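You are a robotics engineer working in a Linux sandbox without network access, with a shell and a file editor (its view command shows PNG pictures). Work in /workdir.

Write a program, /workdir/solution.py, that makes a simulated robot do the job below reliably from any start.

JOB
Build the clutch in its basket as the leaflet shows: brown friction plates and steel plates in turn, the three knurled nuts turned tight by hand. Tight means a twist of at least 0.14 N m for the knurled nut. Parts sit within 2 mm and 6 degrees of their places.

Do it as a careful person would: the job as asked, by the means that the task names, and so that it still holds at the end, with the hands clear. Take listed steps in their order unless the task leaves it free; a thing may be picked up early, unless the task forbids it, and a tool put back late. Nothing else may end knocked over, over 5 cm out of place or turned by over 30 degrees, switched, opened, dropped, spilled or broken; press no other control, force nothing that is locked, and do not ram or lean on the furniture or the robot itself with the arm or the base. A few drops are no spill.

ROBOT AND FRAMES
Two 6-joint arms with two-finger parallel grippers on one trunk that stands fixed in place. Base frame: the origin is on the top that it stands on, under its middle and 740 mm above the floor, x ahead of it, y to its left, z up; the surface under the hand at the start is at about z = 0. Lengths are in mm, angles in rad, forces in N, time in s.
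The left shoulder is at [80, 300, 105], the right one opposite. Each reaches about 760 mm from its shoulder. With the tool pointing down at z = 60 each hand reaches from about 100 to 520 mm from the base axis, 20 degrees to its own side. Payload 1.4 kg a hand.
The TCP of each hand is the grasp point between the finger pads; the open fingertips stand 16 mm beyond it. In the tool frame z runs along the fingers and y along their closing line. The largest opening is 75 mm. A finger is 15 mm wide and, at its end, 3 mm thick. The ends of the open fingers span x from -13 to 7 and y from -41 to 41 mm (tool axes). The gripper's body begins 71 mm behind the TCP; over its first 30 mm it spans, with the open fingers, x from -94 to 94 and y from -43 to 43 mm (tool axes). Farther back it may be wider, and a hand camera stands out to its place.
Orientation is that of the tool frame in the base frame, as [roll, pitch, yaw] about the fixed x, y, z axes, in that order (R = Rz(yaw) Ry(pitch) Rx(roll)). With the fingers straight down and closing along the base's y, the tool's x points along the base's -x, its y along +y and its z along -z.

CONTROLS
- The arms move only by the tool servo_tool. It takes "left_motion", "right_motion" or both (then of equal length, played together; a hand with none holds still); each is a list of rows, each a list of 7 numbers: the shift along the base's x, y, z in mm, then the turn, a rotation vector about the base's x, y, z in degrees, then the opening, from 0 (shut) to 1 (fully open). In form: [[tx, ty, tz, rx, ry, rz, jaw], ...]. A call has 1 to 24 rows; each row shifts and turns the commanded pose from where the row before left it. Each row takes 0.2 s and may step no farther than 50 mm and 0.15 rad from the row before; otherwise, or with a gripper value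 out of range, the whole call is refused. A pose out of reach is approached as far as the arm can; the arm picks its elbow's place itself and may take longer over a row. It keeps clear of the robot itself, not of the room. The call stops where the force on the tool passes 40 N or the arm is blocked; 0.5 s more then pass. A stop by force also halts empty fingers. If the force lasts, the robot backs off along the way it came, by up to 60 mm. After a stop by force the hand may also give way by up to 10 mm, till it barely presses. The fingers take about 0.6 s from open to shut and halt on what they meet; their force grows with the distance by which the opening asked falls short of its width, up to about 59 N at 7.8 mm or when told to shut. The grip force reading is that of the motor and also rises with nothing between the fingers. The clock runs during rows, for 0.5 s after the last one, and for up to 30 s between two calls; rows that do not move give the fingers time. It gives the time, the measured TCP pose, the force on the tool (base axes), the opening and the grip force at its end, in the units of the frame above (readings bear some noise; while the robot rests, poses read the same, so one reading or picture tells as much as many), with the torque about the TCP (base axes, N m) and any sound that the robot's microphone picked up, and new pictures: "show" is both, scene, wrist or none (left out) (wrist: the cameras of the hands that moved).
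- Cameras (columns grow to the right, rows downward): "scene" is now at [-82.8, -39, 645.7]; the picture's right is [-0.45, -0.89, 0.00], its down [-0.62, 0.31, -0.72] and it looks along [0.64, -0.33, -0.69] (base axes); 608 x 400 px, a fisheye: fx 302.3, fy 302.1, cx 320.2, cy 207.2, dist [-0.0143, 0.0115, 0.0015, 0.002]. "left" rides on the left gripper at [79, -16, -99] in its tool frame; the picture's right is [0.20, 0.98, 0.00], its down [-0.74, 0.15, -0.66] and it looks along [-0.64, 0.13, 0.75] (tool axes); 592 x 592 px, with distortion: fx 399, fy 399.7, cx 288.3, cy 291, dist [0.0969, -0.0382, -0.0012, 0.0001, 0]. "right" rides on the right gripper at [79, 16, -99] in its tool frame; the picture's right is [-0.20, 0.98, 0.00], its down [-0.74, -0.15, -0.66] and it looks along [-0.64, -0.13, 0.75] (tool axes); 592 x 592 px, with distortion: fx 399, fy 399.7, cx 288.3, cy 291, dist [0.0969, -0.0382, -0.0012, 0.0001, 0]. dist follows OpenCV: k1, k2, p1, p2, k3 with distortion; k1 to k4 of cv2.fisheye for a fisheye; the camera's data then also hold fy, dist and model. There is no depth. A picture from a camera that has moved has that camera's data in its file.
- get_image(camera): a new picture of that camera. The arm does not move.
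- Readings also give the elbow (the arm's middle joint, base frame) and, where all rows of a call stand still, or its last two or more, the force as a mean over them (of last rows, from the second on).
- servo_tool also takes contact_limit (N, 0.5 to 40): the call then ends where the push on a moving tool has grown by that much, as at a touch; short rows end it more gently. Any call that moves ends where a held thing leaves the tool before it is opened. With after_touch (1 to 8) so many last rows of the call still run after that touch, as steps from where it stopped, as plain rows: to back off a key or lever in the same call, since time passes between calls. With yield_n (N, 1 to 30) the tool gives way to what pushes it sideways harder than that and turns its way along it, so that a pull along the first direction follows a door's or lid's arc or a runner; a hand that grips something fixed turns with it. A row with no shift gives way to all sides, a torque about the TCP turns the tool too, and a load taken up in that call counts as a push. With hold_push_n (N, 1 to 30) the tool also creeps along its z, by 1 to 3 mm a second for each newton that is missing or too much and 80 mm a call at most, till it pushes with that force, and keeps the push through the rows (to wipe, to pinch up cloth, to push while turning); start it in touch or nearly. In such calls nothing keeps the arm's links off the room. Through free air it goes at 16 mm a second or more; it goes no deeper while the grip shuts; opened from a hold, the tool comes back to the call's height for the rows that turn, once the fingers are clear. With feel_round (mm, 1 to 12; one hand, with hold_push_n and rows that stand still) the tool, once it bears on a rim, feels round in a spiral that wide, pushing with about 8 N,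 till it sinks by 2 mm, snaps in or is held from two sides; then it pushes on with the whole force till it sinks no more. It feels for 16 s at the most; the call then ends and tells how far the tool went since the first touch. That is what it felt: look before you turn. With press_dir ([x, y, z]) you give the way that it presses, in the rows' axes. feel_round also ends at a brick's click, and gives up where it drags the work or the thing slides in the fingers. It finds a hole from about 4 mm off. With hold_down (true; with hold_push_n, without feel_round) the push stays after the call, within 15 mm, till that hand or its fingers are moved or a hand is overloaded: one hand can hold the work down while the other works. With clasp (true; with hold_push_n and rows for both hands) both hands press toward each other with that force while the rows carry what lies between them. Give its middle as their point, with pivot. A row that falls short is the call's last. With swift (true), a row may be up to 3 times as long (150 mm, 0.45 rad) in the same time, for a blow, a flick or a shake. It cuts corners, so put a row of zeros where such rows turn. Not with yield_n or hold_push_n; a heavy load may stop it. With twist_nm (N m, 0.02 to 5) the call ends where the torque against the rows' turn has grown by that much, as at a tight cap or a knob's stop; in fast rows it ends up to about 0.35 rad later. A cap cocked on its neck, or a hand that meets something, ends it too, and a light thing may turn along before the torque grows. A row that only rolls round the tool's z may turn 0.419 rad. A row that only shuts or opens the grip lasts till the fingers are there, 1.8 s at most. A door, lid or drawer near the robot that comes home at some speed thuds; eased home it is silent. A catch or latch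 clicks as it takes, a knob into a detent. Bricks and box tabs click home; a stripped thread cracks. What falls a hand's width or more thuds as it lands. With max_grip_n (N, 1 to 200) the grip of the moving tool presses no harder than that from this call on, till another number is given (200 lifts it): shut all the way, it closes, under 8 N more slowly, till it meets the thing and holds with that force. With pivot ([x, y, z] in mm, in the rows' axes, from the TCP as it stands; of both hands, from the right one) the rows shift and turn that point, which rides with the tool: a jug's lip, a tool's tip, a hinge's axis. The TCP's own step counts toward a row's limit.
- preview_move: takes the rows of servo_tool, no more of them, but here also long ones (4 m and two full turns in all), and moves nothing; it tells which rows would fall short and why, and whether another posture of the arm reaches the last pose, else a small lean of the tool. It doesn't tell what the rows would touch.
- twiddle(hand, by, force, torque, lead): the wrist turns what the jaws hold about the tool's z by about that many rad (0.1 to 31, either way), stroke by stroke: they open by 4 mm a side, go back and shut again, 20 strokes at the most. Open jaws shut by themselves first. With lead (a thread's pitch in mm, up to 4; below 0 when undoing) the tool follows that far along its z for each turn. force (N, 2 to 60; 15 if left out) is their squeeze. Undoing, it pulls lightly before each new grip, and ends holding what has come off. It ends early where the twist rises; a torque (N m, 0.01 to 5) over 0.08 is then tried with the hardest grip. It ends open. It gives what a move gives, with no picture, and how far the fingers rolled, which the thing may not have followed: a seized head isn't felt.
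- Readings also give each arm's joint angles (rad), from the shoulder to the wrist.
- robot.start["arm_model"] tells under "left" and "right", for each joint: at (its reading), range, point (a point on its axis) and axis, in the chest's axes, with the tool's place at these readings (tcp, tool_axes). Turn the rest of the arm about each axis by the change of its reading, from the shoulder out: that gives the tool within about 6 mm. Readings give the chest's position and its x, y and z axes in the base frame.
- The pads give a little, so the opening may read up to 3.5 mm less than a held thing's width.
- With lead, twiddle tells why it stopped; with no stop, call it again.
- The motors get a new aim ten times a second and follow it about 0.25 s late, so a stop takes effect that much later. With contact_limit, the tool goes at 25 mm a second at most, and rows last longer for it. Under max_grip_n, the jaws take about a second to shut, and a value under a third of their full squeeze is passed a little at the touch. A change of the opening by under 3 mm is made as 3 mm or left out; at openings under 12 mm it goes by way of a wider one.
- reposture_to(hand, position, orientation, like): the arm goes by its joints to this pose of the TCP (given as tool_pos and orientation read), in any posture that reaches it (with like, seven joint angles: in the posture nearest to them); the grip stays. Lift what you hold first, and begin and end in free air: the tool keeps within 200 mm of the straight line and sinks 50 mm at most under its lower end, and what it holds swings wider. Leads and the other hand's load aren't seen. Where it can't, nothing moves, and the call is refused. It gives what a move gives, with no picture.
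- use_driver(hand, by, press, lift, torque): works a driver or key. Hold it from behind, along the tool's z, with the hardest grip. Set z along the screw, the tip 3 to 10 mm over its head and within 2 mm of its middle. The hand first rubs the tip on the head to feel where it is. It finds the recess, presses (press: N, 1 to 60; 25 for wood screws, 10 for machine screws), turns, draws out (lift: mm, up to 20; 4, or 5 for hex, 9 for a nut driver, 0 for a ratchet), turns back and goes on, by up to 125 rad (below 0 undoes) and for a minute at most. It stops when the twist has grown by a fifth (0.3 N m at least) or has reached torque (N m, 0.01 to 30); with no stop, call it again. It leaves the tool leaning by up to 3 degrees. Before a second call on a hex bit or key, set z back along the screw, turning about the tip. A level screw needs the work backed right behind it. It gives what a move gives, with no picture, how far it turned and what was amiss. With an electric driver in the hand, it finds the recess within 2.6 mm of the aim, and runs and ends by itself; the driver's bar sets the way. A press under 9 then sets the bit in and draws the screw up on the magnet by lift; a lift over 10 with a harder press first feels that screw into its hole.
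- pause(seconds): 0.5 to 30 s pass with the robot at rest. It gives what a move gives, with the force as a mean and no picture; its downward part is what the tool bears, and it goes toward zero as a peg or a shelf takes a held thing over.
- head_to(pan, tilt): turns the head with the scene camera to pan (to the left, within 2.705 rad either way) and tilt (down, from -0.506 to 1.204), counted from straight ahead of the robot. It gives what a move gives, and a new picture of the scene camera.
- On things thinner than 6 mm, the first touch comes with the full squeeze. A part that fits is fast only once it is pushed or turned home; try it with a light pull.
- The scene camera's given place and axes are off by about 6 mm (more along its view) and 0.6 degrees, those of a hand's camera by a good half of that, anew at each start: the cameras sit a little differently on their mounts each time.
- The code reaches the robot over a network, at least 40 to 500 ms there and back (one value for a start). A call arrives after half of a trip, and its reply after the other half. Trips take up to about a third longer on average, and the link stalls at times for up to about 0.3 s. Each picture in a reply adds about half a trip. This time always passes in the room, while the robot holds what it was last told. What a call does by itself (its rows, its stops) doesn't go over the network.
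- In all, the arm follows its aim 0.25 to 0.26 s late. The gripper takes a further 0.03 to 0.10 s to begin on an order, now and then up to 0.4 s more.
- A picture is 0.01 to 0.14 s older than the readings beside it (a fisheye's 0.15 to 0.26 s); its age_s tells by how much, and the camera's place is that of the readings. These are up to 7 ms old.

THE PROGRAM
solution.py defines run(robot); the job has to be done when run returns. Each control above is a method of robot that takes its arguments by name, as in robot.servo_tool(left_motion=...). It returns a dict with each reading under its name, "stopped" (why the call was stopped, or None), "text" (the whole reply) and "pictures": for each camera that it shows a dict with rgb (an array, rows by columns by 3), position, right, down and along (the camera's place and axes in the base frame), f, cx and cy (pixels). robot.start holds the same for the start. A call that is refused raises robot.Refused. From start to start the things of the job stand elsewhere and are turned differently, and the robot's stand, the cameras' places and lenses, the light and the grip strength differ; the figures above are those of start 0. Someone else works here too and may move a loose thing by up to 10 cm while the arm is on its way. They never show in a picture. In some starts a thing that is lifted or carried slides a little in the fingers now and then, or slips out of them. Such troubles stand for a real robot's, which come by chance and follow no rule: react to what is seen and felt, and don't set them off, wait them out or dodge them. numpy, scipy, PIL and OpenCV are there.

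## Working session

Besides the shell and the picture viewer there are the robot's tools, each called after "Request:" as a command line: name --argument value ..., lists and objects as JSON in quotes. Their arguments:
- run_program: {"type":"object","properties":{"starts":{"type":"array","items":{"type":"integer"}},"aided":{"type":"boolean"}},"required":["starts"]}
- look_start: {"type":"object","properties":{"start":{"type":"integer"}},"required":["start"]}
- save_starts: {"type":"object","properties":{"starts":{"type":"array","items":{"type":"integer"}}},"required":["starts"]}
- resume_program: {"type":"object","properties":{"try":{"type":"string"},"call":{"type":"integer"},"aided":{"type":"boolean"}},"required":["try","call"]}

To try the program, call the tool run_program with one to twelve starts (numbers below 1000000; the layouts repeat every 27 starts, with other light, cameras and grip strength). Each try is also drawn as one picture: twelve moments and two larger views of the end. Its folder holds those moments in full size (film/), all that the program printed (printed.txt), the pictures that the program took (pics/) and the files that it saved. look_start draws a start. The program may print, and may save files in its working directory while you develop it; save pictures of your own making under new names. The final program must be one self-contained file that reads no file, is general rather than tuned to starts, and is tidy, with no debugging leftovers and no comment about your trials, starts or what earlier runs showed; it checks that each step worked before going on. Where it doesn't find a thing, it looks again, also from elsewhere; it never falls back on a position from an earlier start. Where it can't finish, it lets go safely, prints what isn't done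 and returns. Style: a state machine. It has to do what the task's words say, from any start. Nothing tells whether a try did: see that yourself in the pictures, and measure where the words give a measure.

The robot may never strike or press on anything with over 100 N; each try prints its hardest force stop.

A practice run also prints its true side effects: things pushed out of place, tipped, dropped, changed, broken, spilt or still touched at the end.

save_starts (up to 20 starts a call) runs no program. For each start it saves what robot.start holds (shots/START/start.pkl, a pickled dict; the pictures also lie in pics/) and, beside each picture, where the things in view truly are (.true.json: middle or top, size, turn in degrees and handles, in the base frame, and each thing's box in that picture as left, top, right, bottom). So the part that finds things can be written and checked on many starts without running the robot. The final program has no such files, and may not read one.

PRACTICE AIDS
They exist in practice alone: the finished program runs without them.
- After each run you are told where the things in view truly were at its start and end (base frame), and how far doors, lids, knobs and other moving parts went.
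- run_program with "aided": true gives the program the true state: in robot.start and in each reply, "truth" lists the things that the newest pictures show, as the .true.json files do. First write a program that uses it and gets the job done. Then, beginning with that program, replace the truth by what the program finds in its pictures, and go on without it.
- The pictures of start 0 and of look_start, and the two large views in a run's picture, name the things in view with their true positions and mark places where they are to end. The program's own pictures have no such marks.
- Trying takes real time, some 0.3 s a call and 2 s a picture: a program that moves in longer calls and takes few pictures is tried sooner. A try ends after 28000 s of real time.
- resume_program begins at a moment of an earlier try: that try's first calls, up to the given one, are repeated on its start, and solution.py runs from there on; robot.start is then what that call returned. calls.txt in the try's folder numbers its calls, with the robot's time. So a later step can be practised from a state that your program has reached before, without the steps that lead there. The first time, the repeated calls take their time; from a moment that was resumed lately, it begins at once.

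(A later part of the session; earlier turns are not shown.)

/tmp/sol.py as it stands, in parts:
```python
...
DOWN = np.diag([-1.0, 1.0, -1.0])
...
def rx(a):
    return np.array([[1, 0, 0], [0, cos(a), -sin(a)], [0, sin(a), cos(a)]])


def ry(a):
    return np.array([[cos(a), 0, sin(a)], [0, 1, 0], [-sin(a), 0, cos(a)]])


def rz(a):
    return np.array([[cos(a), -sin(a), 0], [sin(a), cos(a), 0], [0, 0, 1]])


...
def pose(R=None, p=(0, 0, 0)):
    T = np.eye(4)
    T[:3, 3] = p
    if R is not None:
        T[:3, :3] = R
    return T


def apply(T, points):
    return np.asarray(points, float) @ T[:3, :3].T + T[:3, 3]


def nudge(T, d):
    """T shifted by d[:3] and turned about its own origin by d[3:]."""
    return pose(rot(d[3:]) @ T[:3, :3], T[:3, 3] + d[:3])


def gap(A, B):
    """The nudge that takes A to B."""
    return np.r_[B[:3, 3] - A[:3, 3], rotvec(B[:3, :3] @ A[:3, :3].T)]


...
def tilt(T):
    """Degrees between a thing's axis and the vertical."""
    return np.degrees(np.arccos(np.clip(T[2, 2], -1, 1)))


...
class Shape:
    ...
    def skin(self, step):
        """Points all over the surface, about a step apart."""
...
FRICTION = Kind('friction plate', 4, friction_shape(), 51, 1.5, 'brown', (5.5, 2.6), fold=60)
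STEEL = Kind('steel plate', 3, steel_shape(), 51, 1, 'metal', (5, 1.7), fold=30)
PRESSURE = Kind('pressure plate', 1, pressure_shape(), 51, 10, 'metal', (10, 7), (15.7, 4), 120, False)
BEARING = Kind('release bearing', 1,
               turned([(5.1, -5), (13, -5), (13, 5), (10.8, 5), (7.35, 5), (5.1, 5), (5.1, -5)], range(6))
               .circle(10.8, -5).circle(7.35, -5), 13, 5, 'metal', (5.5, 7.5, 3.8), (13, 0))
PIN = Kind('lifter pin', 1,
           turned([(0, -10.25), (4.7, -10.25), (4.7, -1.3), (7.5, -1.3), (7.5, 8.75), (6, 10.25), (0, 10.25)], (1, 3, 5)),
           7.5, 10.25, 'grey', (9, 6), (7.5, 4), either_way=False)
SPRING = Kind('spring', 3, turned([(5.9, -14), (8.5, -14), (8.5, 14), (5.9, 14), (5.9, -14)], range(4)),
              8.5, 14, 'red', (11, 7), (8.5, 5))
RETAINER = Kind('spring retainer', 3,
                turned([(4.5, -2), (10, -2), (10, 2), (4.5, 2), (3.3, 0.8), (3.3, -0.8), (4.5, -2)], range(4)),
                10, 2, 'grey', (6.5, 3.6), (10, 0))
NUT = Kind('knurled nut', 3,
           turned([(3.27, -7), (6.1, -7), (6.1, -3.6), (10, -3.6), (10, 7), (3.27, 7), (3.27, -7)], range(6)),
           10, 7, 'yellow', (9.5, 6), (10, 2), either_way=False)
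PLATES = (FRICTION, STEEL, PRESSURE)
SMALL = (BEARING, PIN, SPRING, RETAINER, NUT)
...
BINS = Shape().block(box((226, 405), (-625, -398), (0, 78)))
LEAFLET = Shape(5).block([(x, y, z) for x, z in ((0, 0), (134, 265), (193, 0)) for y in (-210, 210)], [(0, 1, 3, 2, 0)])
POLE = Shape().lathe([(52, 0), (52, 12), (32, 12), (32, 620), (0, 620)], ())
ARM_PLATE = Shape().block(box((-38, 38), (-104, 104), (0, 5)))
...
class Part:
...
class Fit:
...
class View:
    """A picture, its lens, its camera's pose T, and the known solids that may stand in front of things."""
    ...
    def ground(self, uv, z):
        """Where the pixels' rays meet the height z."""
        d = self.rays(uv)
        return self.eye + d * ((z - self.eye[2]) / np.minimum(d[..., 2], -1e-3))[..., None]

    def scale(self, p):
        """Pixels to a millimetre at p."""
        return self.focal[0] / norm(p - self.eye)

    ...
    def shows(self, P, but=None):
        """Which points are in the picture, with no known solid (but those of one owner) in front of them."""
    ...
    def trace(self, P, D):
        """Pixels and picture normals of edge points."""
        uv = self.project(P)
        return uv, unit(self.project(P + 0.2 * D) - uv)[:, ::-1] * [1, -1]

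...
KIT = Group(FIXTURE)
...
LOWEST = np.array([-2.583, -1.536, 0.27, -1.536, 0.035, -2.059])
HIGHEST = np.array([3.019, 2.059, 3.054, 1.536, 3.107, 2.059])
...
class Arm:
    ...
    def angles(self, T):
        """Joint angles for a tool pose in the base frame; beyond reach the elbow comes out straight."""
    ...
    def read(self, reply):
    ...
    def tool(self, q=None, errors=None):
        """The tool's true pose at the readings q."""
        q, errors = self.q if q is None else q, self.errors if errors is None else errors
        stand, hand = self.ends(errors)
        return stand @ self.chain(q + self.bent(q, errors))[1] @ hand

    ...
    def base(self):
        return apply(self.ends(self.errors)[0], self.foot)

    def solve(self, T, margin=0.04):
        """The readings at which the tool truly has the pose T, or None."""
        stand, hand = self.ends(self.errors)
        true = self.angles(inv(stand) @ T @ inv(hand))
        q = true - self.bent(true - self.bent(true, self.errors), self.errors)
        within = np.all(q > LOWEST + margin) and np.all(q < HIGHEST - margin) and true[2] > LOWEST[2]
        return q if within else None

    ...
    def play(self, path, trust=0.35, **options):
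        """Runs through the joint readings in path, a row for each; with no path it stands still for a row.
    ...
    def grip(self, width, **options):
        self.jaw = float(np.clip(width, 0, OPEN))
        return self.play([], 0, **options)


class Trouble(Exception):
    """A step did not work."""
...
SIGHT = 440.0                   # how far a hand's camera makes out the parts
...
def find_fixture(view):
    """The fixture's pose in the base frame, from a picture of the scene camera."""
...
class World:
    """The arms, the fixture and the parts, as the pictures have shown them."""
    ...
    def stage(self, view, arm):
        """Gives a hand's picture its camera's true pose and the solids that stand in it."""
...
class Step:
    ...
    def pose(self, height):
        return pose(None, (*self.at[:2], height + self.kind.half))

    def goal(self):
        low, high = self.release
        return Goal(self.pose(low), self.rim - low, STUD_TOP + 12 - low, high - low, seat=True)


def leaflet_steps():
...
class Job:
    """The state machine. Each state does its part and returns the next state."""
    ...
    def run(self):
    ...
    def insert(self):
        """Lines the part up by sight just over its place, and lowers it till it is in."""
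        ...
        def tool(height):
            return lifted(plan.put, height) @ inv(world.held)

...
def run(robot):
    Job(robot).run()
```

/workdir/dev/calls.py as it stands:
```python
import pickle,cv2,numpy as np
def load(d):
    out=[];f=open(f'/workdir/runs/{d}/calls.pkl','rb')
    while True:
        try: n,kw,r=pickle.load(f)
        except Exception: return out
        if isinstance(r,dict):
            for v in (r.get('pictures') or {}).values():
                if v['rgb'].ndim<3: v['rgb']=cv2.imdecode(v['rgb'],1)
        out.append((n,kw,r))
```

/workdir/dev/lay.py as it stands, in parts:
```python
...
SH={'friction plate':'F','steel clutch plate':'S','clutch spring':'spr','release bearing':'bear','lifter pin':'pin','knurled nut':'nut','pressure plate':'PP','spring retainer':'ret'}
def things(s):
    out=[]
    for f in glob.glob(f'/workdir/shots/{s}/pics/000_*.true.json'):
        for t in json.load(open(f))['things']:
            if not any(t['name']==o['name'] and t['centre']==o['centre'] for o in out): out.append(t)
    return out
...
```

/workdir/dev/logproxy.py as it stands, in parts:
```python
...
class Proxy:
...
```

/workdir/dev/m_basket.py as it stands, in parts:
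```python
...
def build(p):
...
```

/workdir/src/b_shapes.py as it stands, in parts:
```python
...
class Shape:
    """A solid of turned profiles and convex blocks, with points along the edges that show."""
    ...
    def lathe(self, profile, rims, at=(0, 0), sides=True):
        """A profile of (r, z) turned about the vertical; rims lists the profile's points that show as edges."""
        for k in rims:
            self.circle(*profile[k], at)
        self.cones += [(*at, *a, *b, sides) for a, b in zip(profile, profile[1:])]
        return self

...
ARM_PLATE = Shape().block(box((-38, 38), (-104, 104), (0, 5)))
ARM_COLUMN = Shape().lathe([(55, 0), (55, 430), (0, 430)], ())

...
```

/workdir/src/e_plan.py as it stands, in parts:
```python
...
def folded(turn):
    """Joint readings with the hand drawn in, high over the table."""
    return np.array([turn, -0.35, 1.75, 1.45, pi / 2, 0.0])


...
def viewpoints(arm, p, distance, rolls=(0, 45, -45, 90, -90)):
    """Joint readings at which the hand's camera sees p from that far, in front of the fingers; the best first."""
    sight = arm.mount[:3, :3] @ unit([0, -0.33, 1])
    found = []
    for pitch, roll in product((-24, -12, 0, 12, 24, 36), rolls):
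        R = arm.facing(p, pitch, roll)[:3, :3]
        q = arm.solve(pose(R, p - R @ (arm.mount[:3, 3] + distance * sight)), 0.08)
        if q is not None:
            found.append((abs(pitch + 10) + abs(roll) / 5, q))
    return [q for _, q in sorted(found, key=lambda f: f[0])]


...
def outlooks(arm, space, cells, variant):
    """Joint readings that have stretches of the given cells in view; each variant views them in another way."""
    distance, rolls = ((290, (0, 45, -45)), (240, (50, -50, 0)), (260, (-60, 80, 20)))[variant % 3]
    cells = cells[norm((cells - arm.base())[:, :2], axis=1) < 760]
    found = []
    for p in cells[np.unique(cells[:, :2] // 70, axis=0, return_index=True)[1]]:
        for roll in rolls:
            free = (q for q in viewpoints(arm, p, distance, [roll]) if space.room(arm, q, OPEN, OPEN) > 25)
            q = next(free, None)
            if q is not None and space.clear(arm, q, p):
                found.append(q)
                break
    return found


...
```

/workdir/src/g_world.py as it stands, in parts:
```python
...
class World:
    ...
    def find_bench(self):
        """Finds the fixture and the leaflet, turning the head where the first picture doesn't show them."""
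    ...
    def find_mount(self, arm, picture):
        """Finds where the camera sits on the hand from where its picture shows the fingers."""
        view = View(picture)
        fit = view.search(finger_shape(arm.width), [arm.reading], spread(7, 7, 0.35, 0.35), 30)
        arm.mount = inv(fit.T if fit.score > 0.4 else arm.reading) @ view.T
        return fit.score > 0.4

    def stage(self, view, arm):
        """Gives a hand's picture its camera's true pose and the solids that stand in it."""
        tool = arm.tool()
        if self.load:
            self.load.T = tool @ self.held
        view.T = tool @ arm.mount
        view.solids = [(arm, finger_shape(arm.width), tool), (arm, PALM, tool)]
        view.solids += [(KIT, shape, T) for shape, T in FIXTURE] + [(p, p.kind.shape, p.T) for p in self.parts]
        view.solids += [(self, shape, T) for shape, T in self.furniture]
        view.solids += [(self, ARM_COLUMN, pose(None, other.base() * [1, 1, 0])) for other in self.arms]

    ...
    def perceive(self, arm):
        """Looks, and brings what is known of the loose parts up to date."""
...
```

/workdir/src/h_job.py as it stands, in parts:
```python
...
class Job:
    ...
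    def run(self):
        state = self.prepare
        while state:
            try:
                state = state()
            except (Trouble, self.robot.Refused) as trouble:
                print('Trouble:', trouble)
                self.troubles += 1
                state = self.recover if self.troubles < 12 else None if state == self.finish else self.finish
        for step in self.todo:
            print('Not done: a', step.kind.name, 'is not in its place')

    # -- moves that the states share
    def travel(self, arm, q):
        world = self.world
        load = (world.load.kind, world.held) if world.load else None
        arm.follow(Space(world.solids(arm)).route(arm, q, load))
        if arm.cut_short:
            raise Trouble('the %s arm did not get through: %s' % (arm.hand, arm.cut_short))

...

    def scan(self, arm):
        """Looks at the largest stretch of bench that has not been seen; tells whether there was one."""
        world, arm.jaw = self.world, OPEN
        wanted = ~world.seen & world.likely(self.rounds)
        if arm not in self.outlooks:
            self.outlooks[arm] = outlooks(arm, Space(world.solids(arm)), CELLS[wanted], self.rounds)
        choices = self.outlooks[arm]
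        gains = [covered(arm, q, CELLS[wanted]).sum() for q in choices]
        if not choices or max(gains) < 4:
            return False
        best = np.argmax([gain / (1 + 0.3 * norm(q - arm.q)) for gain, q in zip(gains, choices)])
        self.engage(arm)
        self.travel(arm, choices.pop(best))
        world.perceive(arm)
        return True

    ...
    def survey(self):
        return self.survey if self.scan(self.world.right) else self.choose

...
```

```bash
cd /workdir; cat > dev/trace.py <<'E'
import sys as _sys, resource as _res, traceback as _tb
_L = {'f': None, 'robot': None}
def log(*a):
    if _L['f'] is None: _L['f'] = open(_L.get('path', 'log.txt'), 'w')
    r = _L['robot']; print('#%d t%.0f c%.0f' % (r.n, r.last.get('clock', 0), _tm.process_time()), *a, file=_L['f'], flush=True)
SHORT = {FRICTION: 'F', STEEL: 'S', PRESSURE: 'PP', BEARING: 'bear', PIN: 'pin', SPRING: 'spr', RETAINER: 'ret', NUT: 'nut', None: '-'}
def ps(T): return '(%.1f,%.1f,%.1f t%.0f y%.0f)' % (*T[:3, 3], tilt(T), np.degrees(np.arctan2(T[1, 0], T[0, 0])))
def pp(p): return SHORT[p.kind] + ps(p.T) + 's%.1f' % p.sure
def gs(d): return '[%.1f %.1f %.1f|%.1f %.1f %.1f]' % (*d[:3], *np.degrees(d[3:]))
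def wrap(cls, name, before=None, after=None):
    f = getattr(cls, name) if cls else globals()[name]
    def g(*a, **k):
        c = before(*a, **k) if before else None
        r = f(*a, **k)
        if after: after(r, c, *a, **k)
        return r
    g.__name__ = name
    if cls: setattr(cls, name, g)
    else: globals()[name] = g
def _state(name):
    def b(job):
        log('==', name, pp(job.part) if job.part and name in ('inspect', 'grasp', 'make_room') else '', 'todo%d' % len(job.todo) if name == 'choose' else '')
        if name in ('choose', 'tighten', 'insert') and _L.get('snap', True): snapshot(job, name)
    wrap(Job, name, b)
for _n in 'prepare search choose inspect make_room grasp carry put_down insert tighten check recover finish'.split(): _state(_n)
_CONST = {'KIT': KIT, **{SHORT[k]: k for k in PLATES + SMALL}, **{n: globals()[n] for n in 'WALL BINS POLE LEAFLET ARM_PLATE'.split()}}
class _P(_pk.Pickler):
    def persistent_id(s, o):
        if isinstance(o, Proxy) or o is _L['robot']: return 'robot'
        for k, v in _CONST.items():
            if o is v: return k
        if type(o).__module__ == __name__ and isinstance(o, type): return 'cls:' + o.__name__
        if o is _mk: return 'cls:_mk'
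    def reducer_override(s, o):
        if type(o).__name__ in ('Job', 'World', 'Arm', 'Part', 'Step', 'Plan', 'Grip', 'Goal'): return _mk, (type(o).__name__,), o.__dict__
        return NotImplemented
def _mk(n): return object.__new__(globals()[n])
class _U(_pk.Unpickler):
    def persistent_load(s, k): return _L['robot'] if k == 'robot' else globals()[k[4:]] if k.startswith('cls:') else _CONST[k]
def snapshot(job, name):
    o, job.outlooks = job.outlooks, {}
    _os.makedirs('snap', exist_ok=True)
    with open('snap/%04d_%s.pkl' % (job.robot.n, name), 'wb') as f: _P(f).dump(job)
    job.outlooks = o
def restore(path):
    job = _U(open(path, 'rb')).load(); n = len(job.todo); job.todo = job.todo if _L.get('keep') else leaflet_steps()[-n:]; return job
def _kit(r, c, w, view, arm, cov):
    m = view.ground(view.centre * [1, .7], 20); d = apply(r.T, m) - m
    log('   kit %.2f n%d shift %.1f %.1f %.1f' % (r.score, r.count, *d))
wrap(World, 'fixture_in', None, _kit)
def _perc(r, c, w, arm):
    new = [p for p in w.parts if p not in c]; gone = [p for p in c if p not in w.parts]
    moved = [pp(p) for p in c if p in w.parts and norm(p.p - c[p][:3, 3]) > 2]
    log('   perceive', arm.hand[0], '+', ' '.join(map(pp, new)), '-', ' '.join(map(pp, gone)), '~', ' '.join(moved))
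wrap(World, 'perceive', lambda w, arm: {p: p.T for p in w.parts}, _perc)
wrap(World, 'weigh', lambda w, v, a: w.held, lambda r, c, w, v, a: log('   weigh', r, '%.2f' % _L.get('rate', 0), gs(gap(c, w.held)), 'part', ps(w.load.T), 'w%.1f' % a.width, 'F', a.force))
wrap(None, 'rating', None, lambda r, c, *a, **k: _L.__setitem__('rate', r.score))
wrap(World, 'seated', None, lambda r, c, w, v, p: log('   seated', SHORT[p.kind], '%.2f n%d' % (r.score, r.count), ps(r.T), 'off', gs(gap(p.T, r.T))))
def _plan(r, c, job, part):
    log('   plan', pp(part), None if not r else '%s cost %.1f slant %.0f w%.0f held %s q %s -> %s %s' % (r.arm.hand[0], r.cost, r.grip.slant, r.grip.width, r.grip.held[:3, 3], r.arm.solve(r.take @ inv(r.grip.held), -.1), 'seat' if r.goal.seat else 'spot', ps(r.put)))
wrap(Job, 'plan_for', None, _plan)
wrap(Arm, 'grip', None, lambda r, c, a, w, **k: log('   grip %.0f -> %.1f tool %s' % (w, a.width, ps(a.tool()))))
wrap(Arm, 'play', None, lambda r, c, a, *x, **k: a.cut_short and log('   CUT', a.cut_short))
def _tr(self, *a): Exception.__init__(self, *a); log('!! TROUBLE', *a)
Trouble.__init__ = _tr
def which(robot):
    key = np.array(robot.start['pictures']['scene']['position']) if 'scene' in robot.start['pictures'] else np.zeros(3)
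    m = _pk.load(open('/workdir/dev/startkeys.pkl', 'rb'))
    return next((s for s, k in m.items() if norm(k - key) < .01), None)
def summary(job):
    log('parts', ' '.join(map(pp, job.world.parts)))
    print('calls', job.robot.n, 'cpu %.0f' % _tm.process_time(), 'MB', _res.getrusage(0).ru_maxrss // 1024, 'todo', len(job.todo))
E
cat > build.sh <<'E'
#!/bin/bash
# build.sh [dev main file]  -> solution.py ; dev/sol.py = src only ; dev/soldev.py = src + trace
cd /workdir
cat src/[a-z]_*.py > dev/sol.py
cat dev/sol.py dev/logproxy.py dev/trace.py > dev/soldev.py
if [ -n "$1" ]; then cat dev/soldev.py "$1" > /tmp/sol.py; else cp dev/sol.py /tmp/sol.py; fi
python -m py_compile /tmp/sol.py && cp /tmp/sol.py solution.py
E
python - <<'E'
import pickle,glob,numpy as np
m={int(f.split('/')[-2]):np.array(pickle.load(open(f,'rb'))['pictures']['scene']['position']) for f in glob.glob('/workdir/shots/*/start.pkl')}
pickle.dump(m,open('/workdir/dev/startkeys.pkl','wb')); print(len(m),m[0],m[1],m[27],m[54])
E
cat > dev/dry.py <<'E'
"""Dry run: ideal kinematic robot, perception from a list of true parts."""
import sys,pickle,time; sys.path.insert(0,'/workdir/dev')
import soldev as S; from soldev import *
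from lay import things,SH
KN={v:k for k,v in SHORT.items()}
class Fake:
    class Refused(Exception): pass
    def __init__(s,start):
        s.start=start;s.n=0;s.last=dict(start);s.T={};s.clock=0;s.pics=0
        for h in('left','right'):
            r,p,y=start[h+'_orientation'];s.T[h]=pose(rz(y)@ry(p)@rx(r),start[h+'_tool_pos'])
    def servo_tool(s,show=None,**kw):
        from scipy.spatial.transform import Rotation as Ro
        s.n+=1;r=dict(s.last);s.pics+=bool(show)
        for h in('left','right'):
            rows=kw.get(h+'_motion')
            if not rows: continue
            assert len(rows)<=24
            for row in rows:
                assert norm(row[:3])<=50 and norm(radians(row[3:6]))<=.15 and 0<=row[6]<=1,row
                s.T[h]=nudge(s.T[h],np.r_[row[:3],radians(row[3:6])])
            s.clock+=.2*len(rows)+.8
            r[h+'_tool_pos']=s.T[h][:3,3];r[h+'_orientation']=Ro.from_matrix(s.T[h][:3,:3]).as_euler('xyz');w=row[6]*75
            pl=s.job.plan
            if pl and pl.arm.hand==h and abs(w-pl.grip.squeeze)<.1 and (s.job.world.load or abs(s.last[h+'_width']-pl.grip.loose)<.1 and len(rows)==1): w=pl.grip.width
            r[h+'_width']=w
        r['clock']=s.clock;r['stopped']=None;s.last=r;return r
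    def twiddle(s,**kw): s.n+=1;return {**s.last,'stopped':'tight'}
def truth(n):
    try: return [(KN[k],T) for k,T in pickle.load(open('/workdir/dev/maps.pkl','rb'))[n]]
    except Exception: pass
    T=things(n);out=[]
    st=pickle.load(open(f'/workdir/shots/{n}/start.pkl','rb'));K=inv(find_fixture(View(st['pictures']['scene'])).T)
    for t in T:
        if t['name'] in SH: out.append((KN[SH[t['name']]],pose(None,[*apply(K,t['centre'])[:2],t['centre'][2]])))
    for k,ps_ in((RETAINER,[(135,y,22) for y in(115,165,215)]),(PIN,[(120,-20,10.25)]),(NUT,[(135,-y,17) for y in(115,165,215)])):
        for p in ps_[:k.count-sum(a is k for a,_ in out)]: out.append((k,pose(None,p)))
    return out
def dry(n):
    st=pickle.load(open(f'/workdir/shots/{n}/start.pkl','rb'));rb=Fake(st);S._L.update(robot=rb,f=None,path=f'/tmp/dry{n}.txt',snap=False)
    hidden=[Part(k,T) for k,T in truth(n)]
    def look(w,arm):
        arm.play([],0,show='wrist');v=View(st['pictures'][arm.hand]);w.stage(v,arm);arm.calibrated=True;return v
    def revisit(w,v,p):
        if v.shows(apply(p.T,p.kind.shape.skin(4)),p).mean()>.4: p.sure=max(p.sure,v.scale(p.p));p.view=v.given
    def discover(w,v):
        for p in list(hidden):
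            if norm(p.p-v.eye)<SIGHT and v.shows(apply(p.T,p.kind.shape.skin(4)),p).mean()>.6: hidden.remove(p);w.parts.append(p);p.sure=v.scale(p.p);p.view=v.given
    World.look=look;World.revisit=revisit;World.discover=discover;World.weigh=lambda *a:True;World.seated=lambda w,v,p:Fit(p.T,.6,100)
    job=rb.job=Job(rb);t=time.process_time();job.run();print(n,'todo',len(job.todo),'calls',rb.n,'pics',rb.pics,'clock %.0f cpu %.0f'%(rb.clock,time.process_time()-t),flush=True)
if __name__=='__main__':
    for n in sys.argv[1:]: dry(int(n))
E
./build.sh; timeout 550 python dev/dry.py 1; grep -v "grip \|== grasp\|== carry\|== insert\|== check" /tmp/dry1.txt | cut -c1-220 | head -70
```

```text
30 [-82.8 -39.  645.7] [-87.   12.  628.2] [-103.3  -28.3  618. ] [-100.7   -2.6  614.7]
Trouble: the right arm finds no free way
Trouble: the right arm finds no free way
Trouble: the right arm finds no free way
Trouble: the right arm finds no free way
Trouble: the right arm finds no free way
Trouble: the right arm finds no free way
Trouble: the right arm finds no free way
Trouble: the right arm finds no free way
Trouble: the right arm finds no free way
Trouble: the right arm finds no free way
Trouble: the right arm finds no free way
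Trouble: the right arm finds no free way
Not done: a friction plate is not in its place
Not done: a pressure plate is not in its place
Not done: a release bearing is not in its place
Not done: a lifter pin is not in its place
Not done: a spring is not in its place
Not done: a spring is not in its place
Not done: a spring is not in its place
Not done: a spring retainer is not in its place
Not done: a spring retainer is not in its place
Not done: a spring retainer is not in its place
Not done: a knurled nut is not in its place
Not done: a knurled nut is not in its place
Not done: a knurled nut is not in its place
1 todo 13 calls 177 pics 70 clock 312 cpu 45
#0 t0 c2 == prepare  
#9 t17 c4    perceive r + S(35.1,-167.3,13.0 t0 y0)s1.5 bear(43.9,-109.3,13.0 t0 y0)s1.4 nut(147.8,-72.0,7.0 t0 y0)s1.1 nut(147.2,-188.9,19.0 t0 y0)s1.2 nut(196.4,-246.8,7.0 t0 y0)s1.1 pin(120.0,-20.0,10.2 t0 y0)s1.1 -  
#11 t21 c4    perceive r + S(34.0,162.7,13.0 t0 y0)s1.3 F(-106.5,302.2,14.0 t0 y0)s1.1 spr(122.4,50.0,14.0 t0 y0)s1.2 ret(135.0,115.0,22.0 t0 y0)s1.2 ret(135.0,165.0,22.0 t0 y0)s1.1 ret(135.0,215.0,22.0 t0 y0)s1.1 -  ~ 
#13 t23 c4    perceive r + spr(254.3,376.4,14.0 t0 y0)s1.1 -  ~ 
#15 t27 c4    perceive r + spr(-106.9,418.2,14.0 t0 y0)s1.4 -  ~ 
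#18 t35 c4    perceive r + S(-104.4,-307.8,13.0 t0 y0)s1.5 PP(35.9,-383.3,17.0 t0 y0)s1.1 -  ~ 
#20 t38 c4    perceive r +  -  ~ 
#22 t42 c5    perceive r + F(-106.0,162.2,14.0 t0 y0)s1.1 -  ~ 
#24 t45 c5    perceive r +  -  ~ 
#26 t48 c5    perceive r +  -  ~ 
#28 t52 c5    perceive r +  -  ~ 
#31 t60 c5    perceive r +  -  ~ 
#34 t69 c5    perceive r +  -  ~ 
#36 t75 c5    perceive r +  -  ~ 
#38 t79 c5    perceive r +  -  ~ 
#40 t82 c5    perceive r + F(33.5,302.7,14.0 t0 y0)s1.2 -  ~ 
#42 t85 c5    perceive r +  -  ~ 
#44 t88 c5    perceive r +  -  ~ 
#46 t92 c5    perceive r +  -  ~ 
#48 t97 c5    perceive r +  -  ~ 
#50 t100 c5    perceive r +  -  ~ 
#52 t102 c5    perceive r +  -  ~ 
#52 t102 c5 == choose  todo19
#52 t102 c5 == inspect F(-106.0,162.2,14.0 t0 y0)s1.2 
#52 t102 c7    plan F(-106.0,162.2,14.0 t0 y0)s1.2 r cost 1.7 slant 0 w69 held [ 0.5  0.  14.9] q [1.23 0.65 1.34 1.15 1.57 0.19] -> seat (0.0,0.0,60.5 t0 y60)
#54 t106 c7    perceive r +  -  ~ 
#68 t126 c7 == choose  todo18
#68 t126 c7 == inspect S(34.0,162.7,13.0 t0 y0)s1.6 
#68 t126 c8    plan S(34.0,162.7,13.0 t0 y0)s1.6 r cost 1.9 slant 0 w16 held [ 0.5 43.  15.3] q [0.83 0.87 0.96 1.31 1.57 0.31] -> seat (0.0,0.0,60.0 t0 y0)
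#70 t129 c8    perceive r +  -  ~ 
#84 t148 c8 == choose  todo17
#84 t148 c8 == inspect F(-106.5,302.2,14.0 t0 y0)s2.1 
#84 t148 c9    plan F(-106.5,302.2,14.0 t0 y0)s2.1 r cost 3.7 slant 15 w69 held [ 1.84  0.   13.24] q [1.34 1.05 0.63 1.22 1.65 0.29] -> seat (0.0,0.0,63.5 t0 y60)
#86 t153 c9    perceive r +  -  ~ 
#100 t173 c9 == choose  todo16
#100 t173 c9 == inspect S(-104.4,-307.8,13.0 t0 y0)s1.5 
#100 t173 c11    plan S(-104.4,-307.8,13.0 t0 y0)s1.5 r cost 2.0 slant 0 w16 held [ 0.5 43.  15.3] q [-1.1  -0.35  2.5   0.99  1.57  0.48] -> seat (0.0,0.0,60.0 t0 y0)
#102 t179 c11    perceive r +  -  ~ 
#116 t200 c11 == choose  todo15
#116 t200 c11 == inspect F(33.5,302.7,14.0 t0 y0)s1.6 
#116 t200 c15    plan F(33.5,302.7,14.0 t0 y0)s1.6 r cost 5.9 slant 30 w69 held [ 3.3   0.   13.52] q [1.1  0.92 0.92 0.78 1.6  0.05] -> seat (0.0,0.0,63.5 t0 y60)
#118 t204 c15    perceive r +  -  ~ 
#132 t224 c15 == choose  todo14
#132 t224 c15 == inspect bear(43.9,-109.3,13.0 t0 y0)s1.5 
#132 t224 c16    plan bear(43.9,-109.3,13.0 t0 y0)s1.5 r cost 3.3 slant 15 w26 held [ 2.75  0.   16.62] q [ 0.33  0.07  2.12  0.82  1.34 -1.04] -> spot (-130.0,50.0,5.0 t0 y69)
#134 t227 c16    perceive r +  -  ~ 
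#140 t237 c16 == put_down  
#145 t244 c16    perceive r +  -  ~ 
#145 t244 c16 == choose  todo14
#145 t244 c16 == inspect S(35.1,-167.3,13.0 t0 y0)s2.8 
#145 t244 c18    plan S(35.1,-167.3,13.0 t0 y0)s2.8 r cost 1.9 slant 0 w16 held [ 0.5 43.  15.3] q [-0.03  0.19  2.    0.94  1.57 -0.02] -> seat (0.0,0.0,60.0 t0 y0)
#147 t249 c19    perceive r +  -  ~ 
#161 t269 c19 == choose  todo13
#161 t269 c19 == search  
#170 t294 c19    perceive l +  -  ~ 
#170 t294 c19 == choose  todo13
#170 t294 c19 == search  
#170 t294 c19 == choose  todo13
#170 t294 c19 == search  
#172 t297 c20    perceive l +  -  ~ 
#172 t297 c20 == choose  todo13
#172 t297 c20 == search  
#174 t302 c20    perceive l + F(-104.9,-167.8,14.0 t0 y0)s1.5 -  ~ 
#174 t302 c20 == choose  todo13
#174 t302 c20 == inspect F(-104.9,-167.8,14.0 t0 y0)s1.5 
#174 t302 c22    plan F(-104.9,-167.8,14.0 t0 y0)s1.5 r cost 6.7 slant 0 w69 held [ 0.5  0.  14.9] q [ 0.52 -0.41  2.53  1.01  1.57 -0.7 ] -> seat (0.0,0.0,60.5 t0 y0)
#176 t311 c22 !! TROUBLE the right arm finds no free way
#176 t311 c22 == recover  
#176 t311 c22 == choose  todo13
#176 t311 c22 == inspect F(-104.9,-167.8,14.0 t0 y0)s1.5 
```

```bash
cd /workdir; python - <<'E'
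s=open('src/e_plan.py').read()
s=s.replace("product((-24, -12, 0, 12, 24, 36), rolls)","product((-36, -24, -12, 0, 12, 24, 36), rolls)")
s=s.replace("((290, (0, 45, -45)), (240, (50, -50, 0)), (260, (-60, 80, 20)))","((290, (0, 45, -45, 90, -90)), (240, (50, -50, 0, -100)), (260, (-60, 100, 20)))")
open('src/e_plan.py','w').write(s)
s=open('src/h_job.py').read()
s=s.replace("max(gains) < 4:","max(gains) < least:").replace("def scan(self, arm):","def scan(self, arm, least=3):").replace("self.scan(self.world.right) else","self.scan(self.world.right, 12) else")
open('src/h_job.py','w').write(s)
s=open('src/g_world.py').read()
s=s.replace("""        view.solids += [(self, ARM_COLUMN, pose(None, other.base() * [1, 1, 0])) for other in self.arms]""","""        view.solids += [(self, ARM_COLUMN, pose(None, other.base() * [1, 1, 0])) for other in self.arms]""")
open('src/g_world.py','w').write(s)
s=open('src/b_shapes.py').read()
s=s.replace("ARM_COLUMN = Shape().lathe([(55, 0), (55, 430), (0, 430)], ())","ARM_COLUMN = Shape().lathe([(45, 0), (45, 360), (0, 360)], ())")
open('src/b_shapes.py','w').write(s)
E
cat > dev/m_survey.py <<'E'
def run(robot):
    n = which(robot); robot = _L['robot'] = Proxy(robot); job = Job(robot); log('start', n, _os.getcwd())
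    def stop():
        if n in (1, 12, 9):
            for _ in range(8):
                if not job.scan(job.world.left, 25): break
        return None
    job.choose = stop
    try: job.run()
    except Exception: log(_tb.format_exc())
    summary(job)
    if n in (0, 8, 23):
        arm = job.world.right; job.travel(arm, folded(0.)); rng = np.random.default_rng(n); out = []
        for k in range(260):
            az = rng.uniform(-.6, .9); r = rng.uniform(100, 230)
            T = pose(rz(az) @ ry(-radians(rng.uniform(-40, 25))) @ rx(radians(rng.normal() * 8)) @ rz(radians(rng.uniform(-115, 115))) @ DOWN, (60 + r * cos(az), -300 + r * sin(az), rng.uniform(10, 170)))
            q = arm.angles(T)
            if np.any(q < LOWEST + .02) or np.any(q > HIGHEST - .02): continue
            M = nudge(T, np.r_[130 * cos(az), 130 * sin(az), 0, 0, 0, 0])
            rows = [[*map(float, np.r_[d[:3], np.degrees(d[3:])]), .8] for d in (gap(arm.aim, M), gap(M, T))]
            try: out.append((T, robot._r.preview_move(right_motion=rows)['text']))
            except robot.Refused as e: out.append((T, 'REF ' + str(e)))
        _pk.dump(out, open('probe.pkl', 'wb'))
E
sed -i "s/        for step in self.todo:\n            print/XX/" src/h_job.py
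python - <<'E'
s=open('/workdir/src/h_job.py').read()
s=s.replace("""        for step in self.todo:
            print('Not done: a', step.kind.name, 'is not in its place')
""","""        left = [step.kind for step in self.todo]
        if left:
            print('Not done:', ', '.join('%d x %s' % (left.count(kind), kind.name) for kind in dict.fromkeys(left)))
""")
open('/workdir/src/h_job.py','w').write(s)
E
./build.sh dev/m_survey.py
cat > /tmp/t1.py <<'E'
import sys,pickle,time; sys.path.insert(0,'/workdir/dev')
import soldev as S; from soldev import *
from calls import load
c=load('009_start1')
class R:
    start=c[0][2];n=0;last=c[0][2]
    def servo_tool(s,**k): return next(it)
S._L.update(robot=R(),path='/tmp/t1.txt')
w=World(R());w.find_bench()
for a in w.arms: print(w.find_mount(a,R.start['pictures'][a.hand]))
it=iter([r for n,k,r in c[1:] if r.get('pictures') and 'right' in r['pictures']])
for i in range(6): w.perceive(w.right)
print(open('/tmp/t1.txt').read())
E
python /tmp/t1.py
```

```text
True
True
#0 t0 c4    kit 0.53 n2398 shift 0.0 -17.0 -4.1
#0 t0 c4    kit 0.53 n2398 shift -0.4 0.2 0.1
#0 t0 c9    perceive r + S(30.1,165.1,12.6 t0 y12)s0.7 spr(123.2,54.3,8.6 t0 y-0)s1.2 nut(148.8,-71.0,1.2 t0 y-0)s1.2 ret(142.7,120.3,13.8 t1 y0)s0.7 ret(144.4,176.8,7.1 t46 y-89)s0.1 -  ~ 
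#0 t0 c9    kit 0.54 n2666 shift 1.2 -0.1 0.3
#0 t0 c14    perceive r + F(-110.1,306.2,12.8 t0 y48)s0.8 ret(12.1,265.8,5.2 t34 y121)s0.5 -  ~ spr(122.4,57.2,6.5 t1 y-0)s1.4 ret(139.4,121.5,15.0 t2 y-0)s0.7
#0 t0 c14    kit 0.53 n2231 shift -0.5 0.3 -0.2
#0 t0 c20    perceive r + S(30.2,-165.4,12.7 t0 y20)s0.8 PP(250.8,-148.7,8.3 t23 y13)s0.2 nut(156.0,-202.4,5.6 t3 y0)s0.3 bear(-60.2,-144.3,11.2 t71 y179)s1.4 bear(40.8,-110.6,8.8 t50 y126)s1.3 -  ~ spr(124.8,52.5,6.7 t1 y-0)s1.4 nut(149.9,-73.7,-0.1 t2 y-0)s1.2
#0 t0 c20    kit 0.55 n720 shift 0.9 1.3 2.4
#0 t0 c23    perceive r + F(30.0,305.1,13.6 t0 y42)s0.9 ret(145.0,223.3,13.7 t3 y-0)s0.8 -  ~ ret(141.8,117.2,15.8 t2 y0)s1.4
#0 t0 c23    kit 0.58 n531 shift -0.2 -0.1 0.4
#0 t0 c25    perceive r + F(-109.9,165.0,13.9 t0 y0)s2.4 S(126.2,425.9,2.0 t18 y11)s0.6 -  ~ 
#0 t0 c25    kit 0.52 n458 shift -0.0 0.0 0.4
#0 t0 c34    perceive r + S(150.1,385.8,-1.9 t21 y18)s0.3 bear(-151.6,153.8,6.5 t77 y22)s2.5 bear(-85.2,115.9,14.3 t87 y73)s2.4 bear(-153.8,230.3,5.3 t77 y156)s2.0 bear(-17.8,228.0,12.8 t40 y1)s1.7 - F(-109.9,165.0,13.9 t0 y0)s2.4 ~ 
```

```bash
cd /workdir; sed -i "s/    job.choose = stop/    job.choose = stop; World.discover = lambda *a: None/" dev/m_survey.py; ./build.sh dev/m_survey.py
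```

```text
(no output)
```

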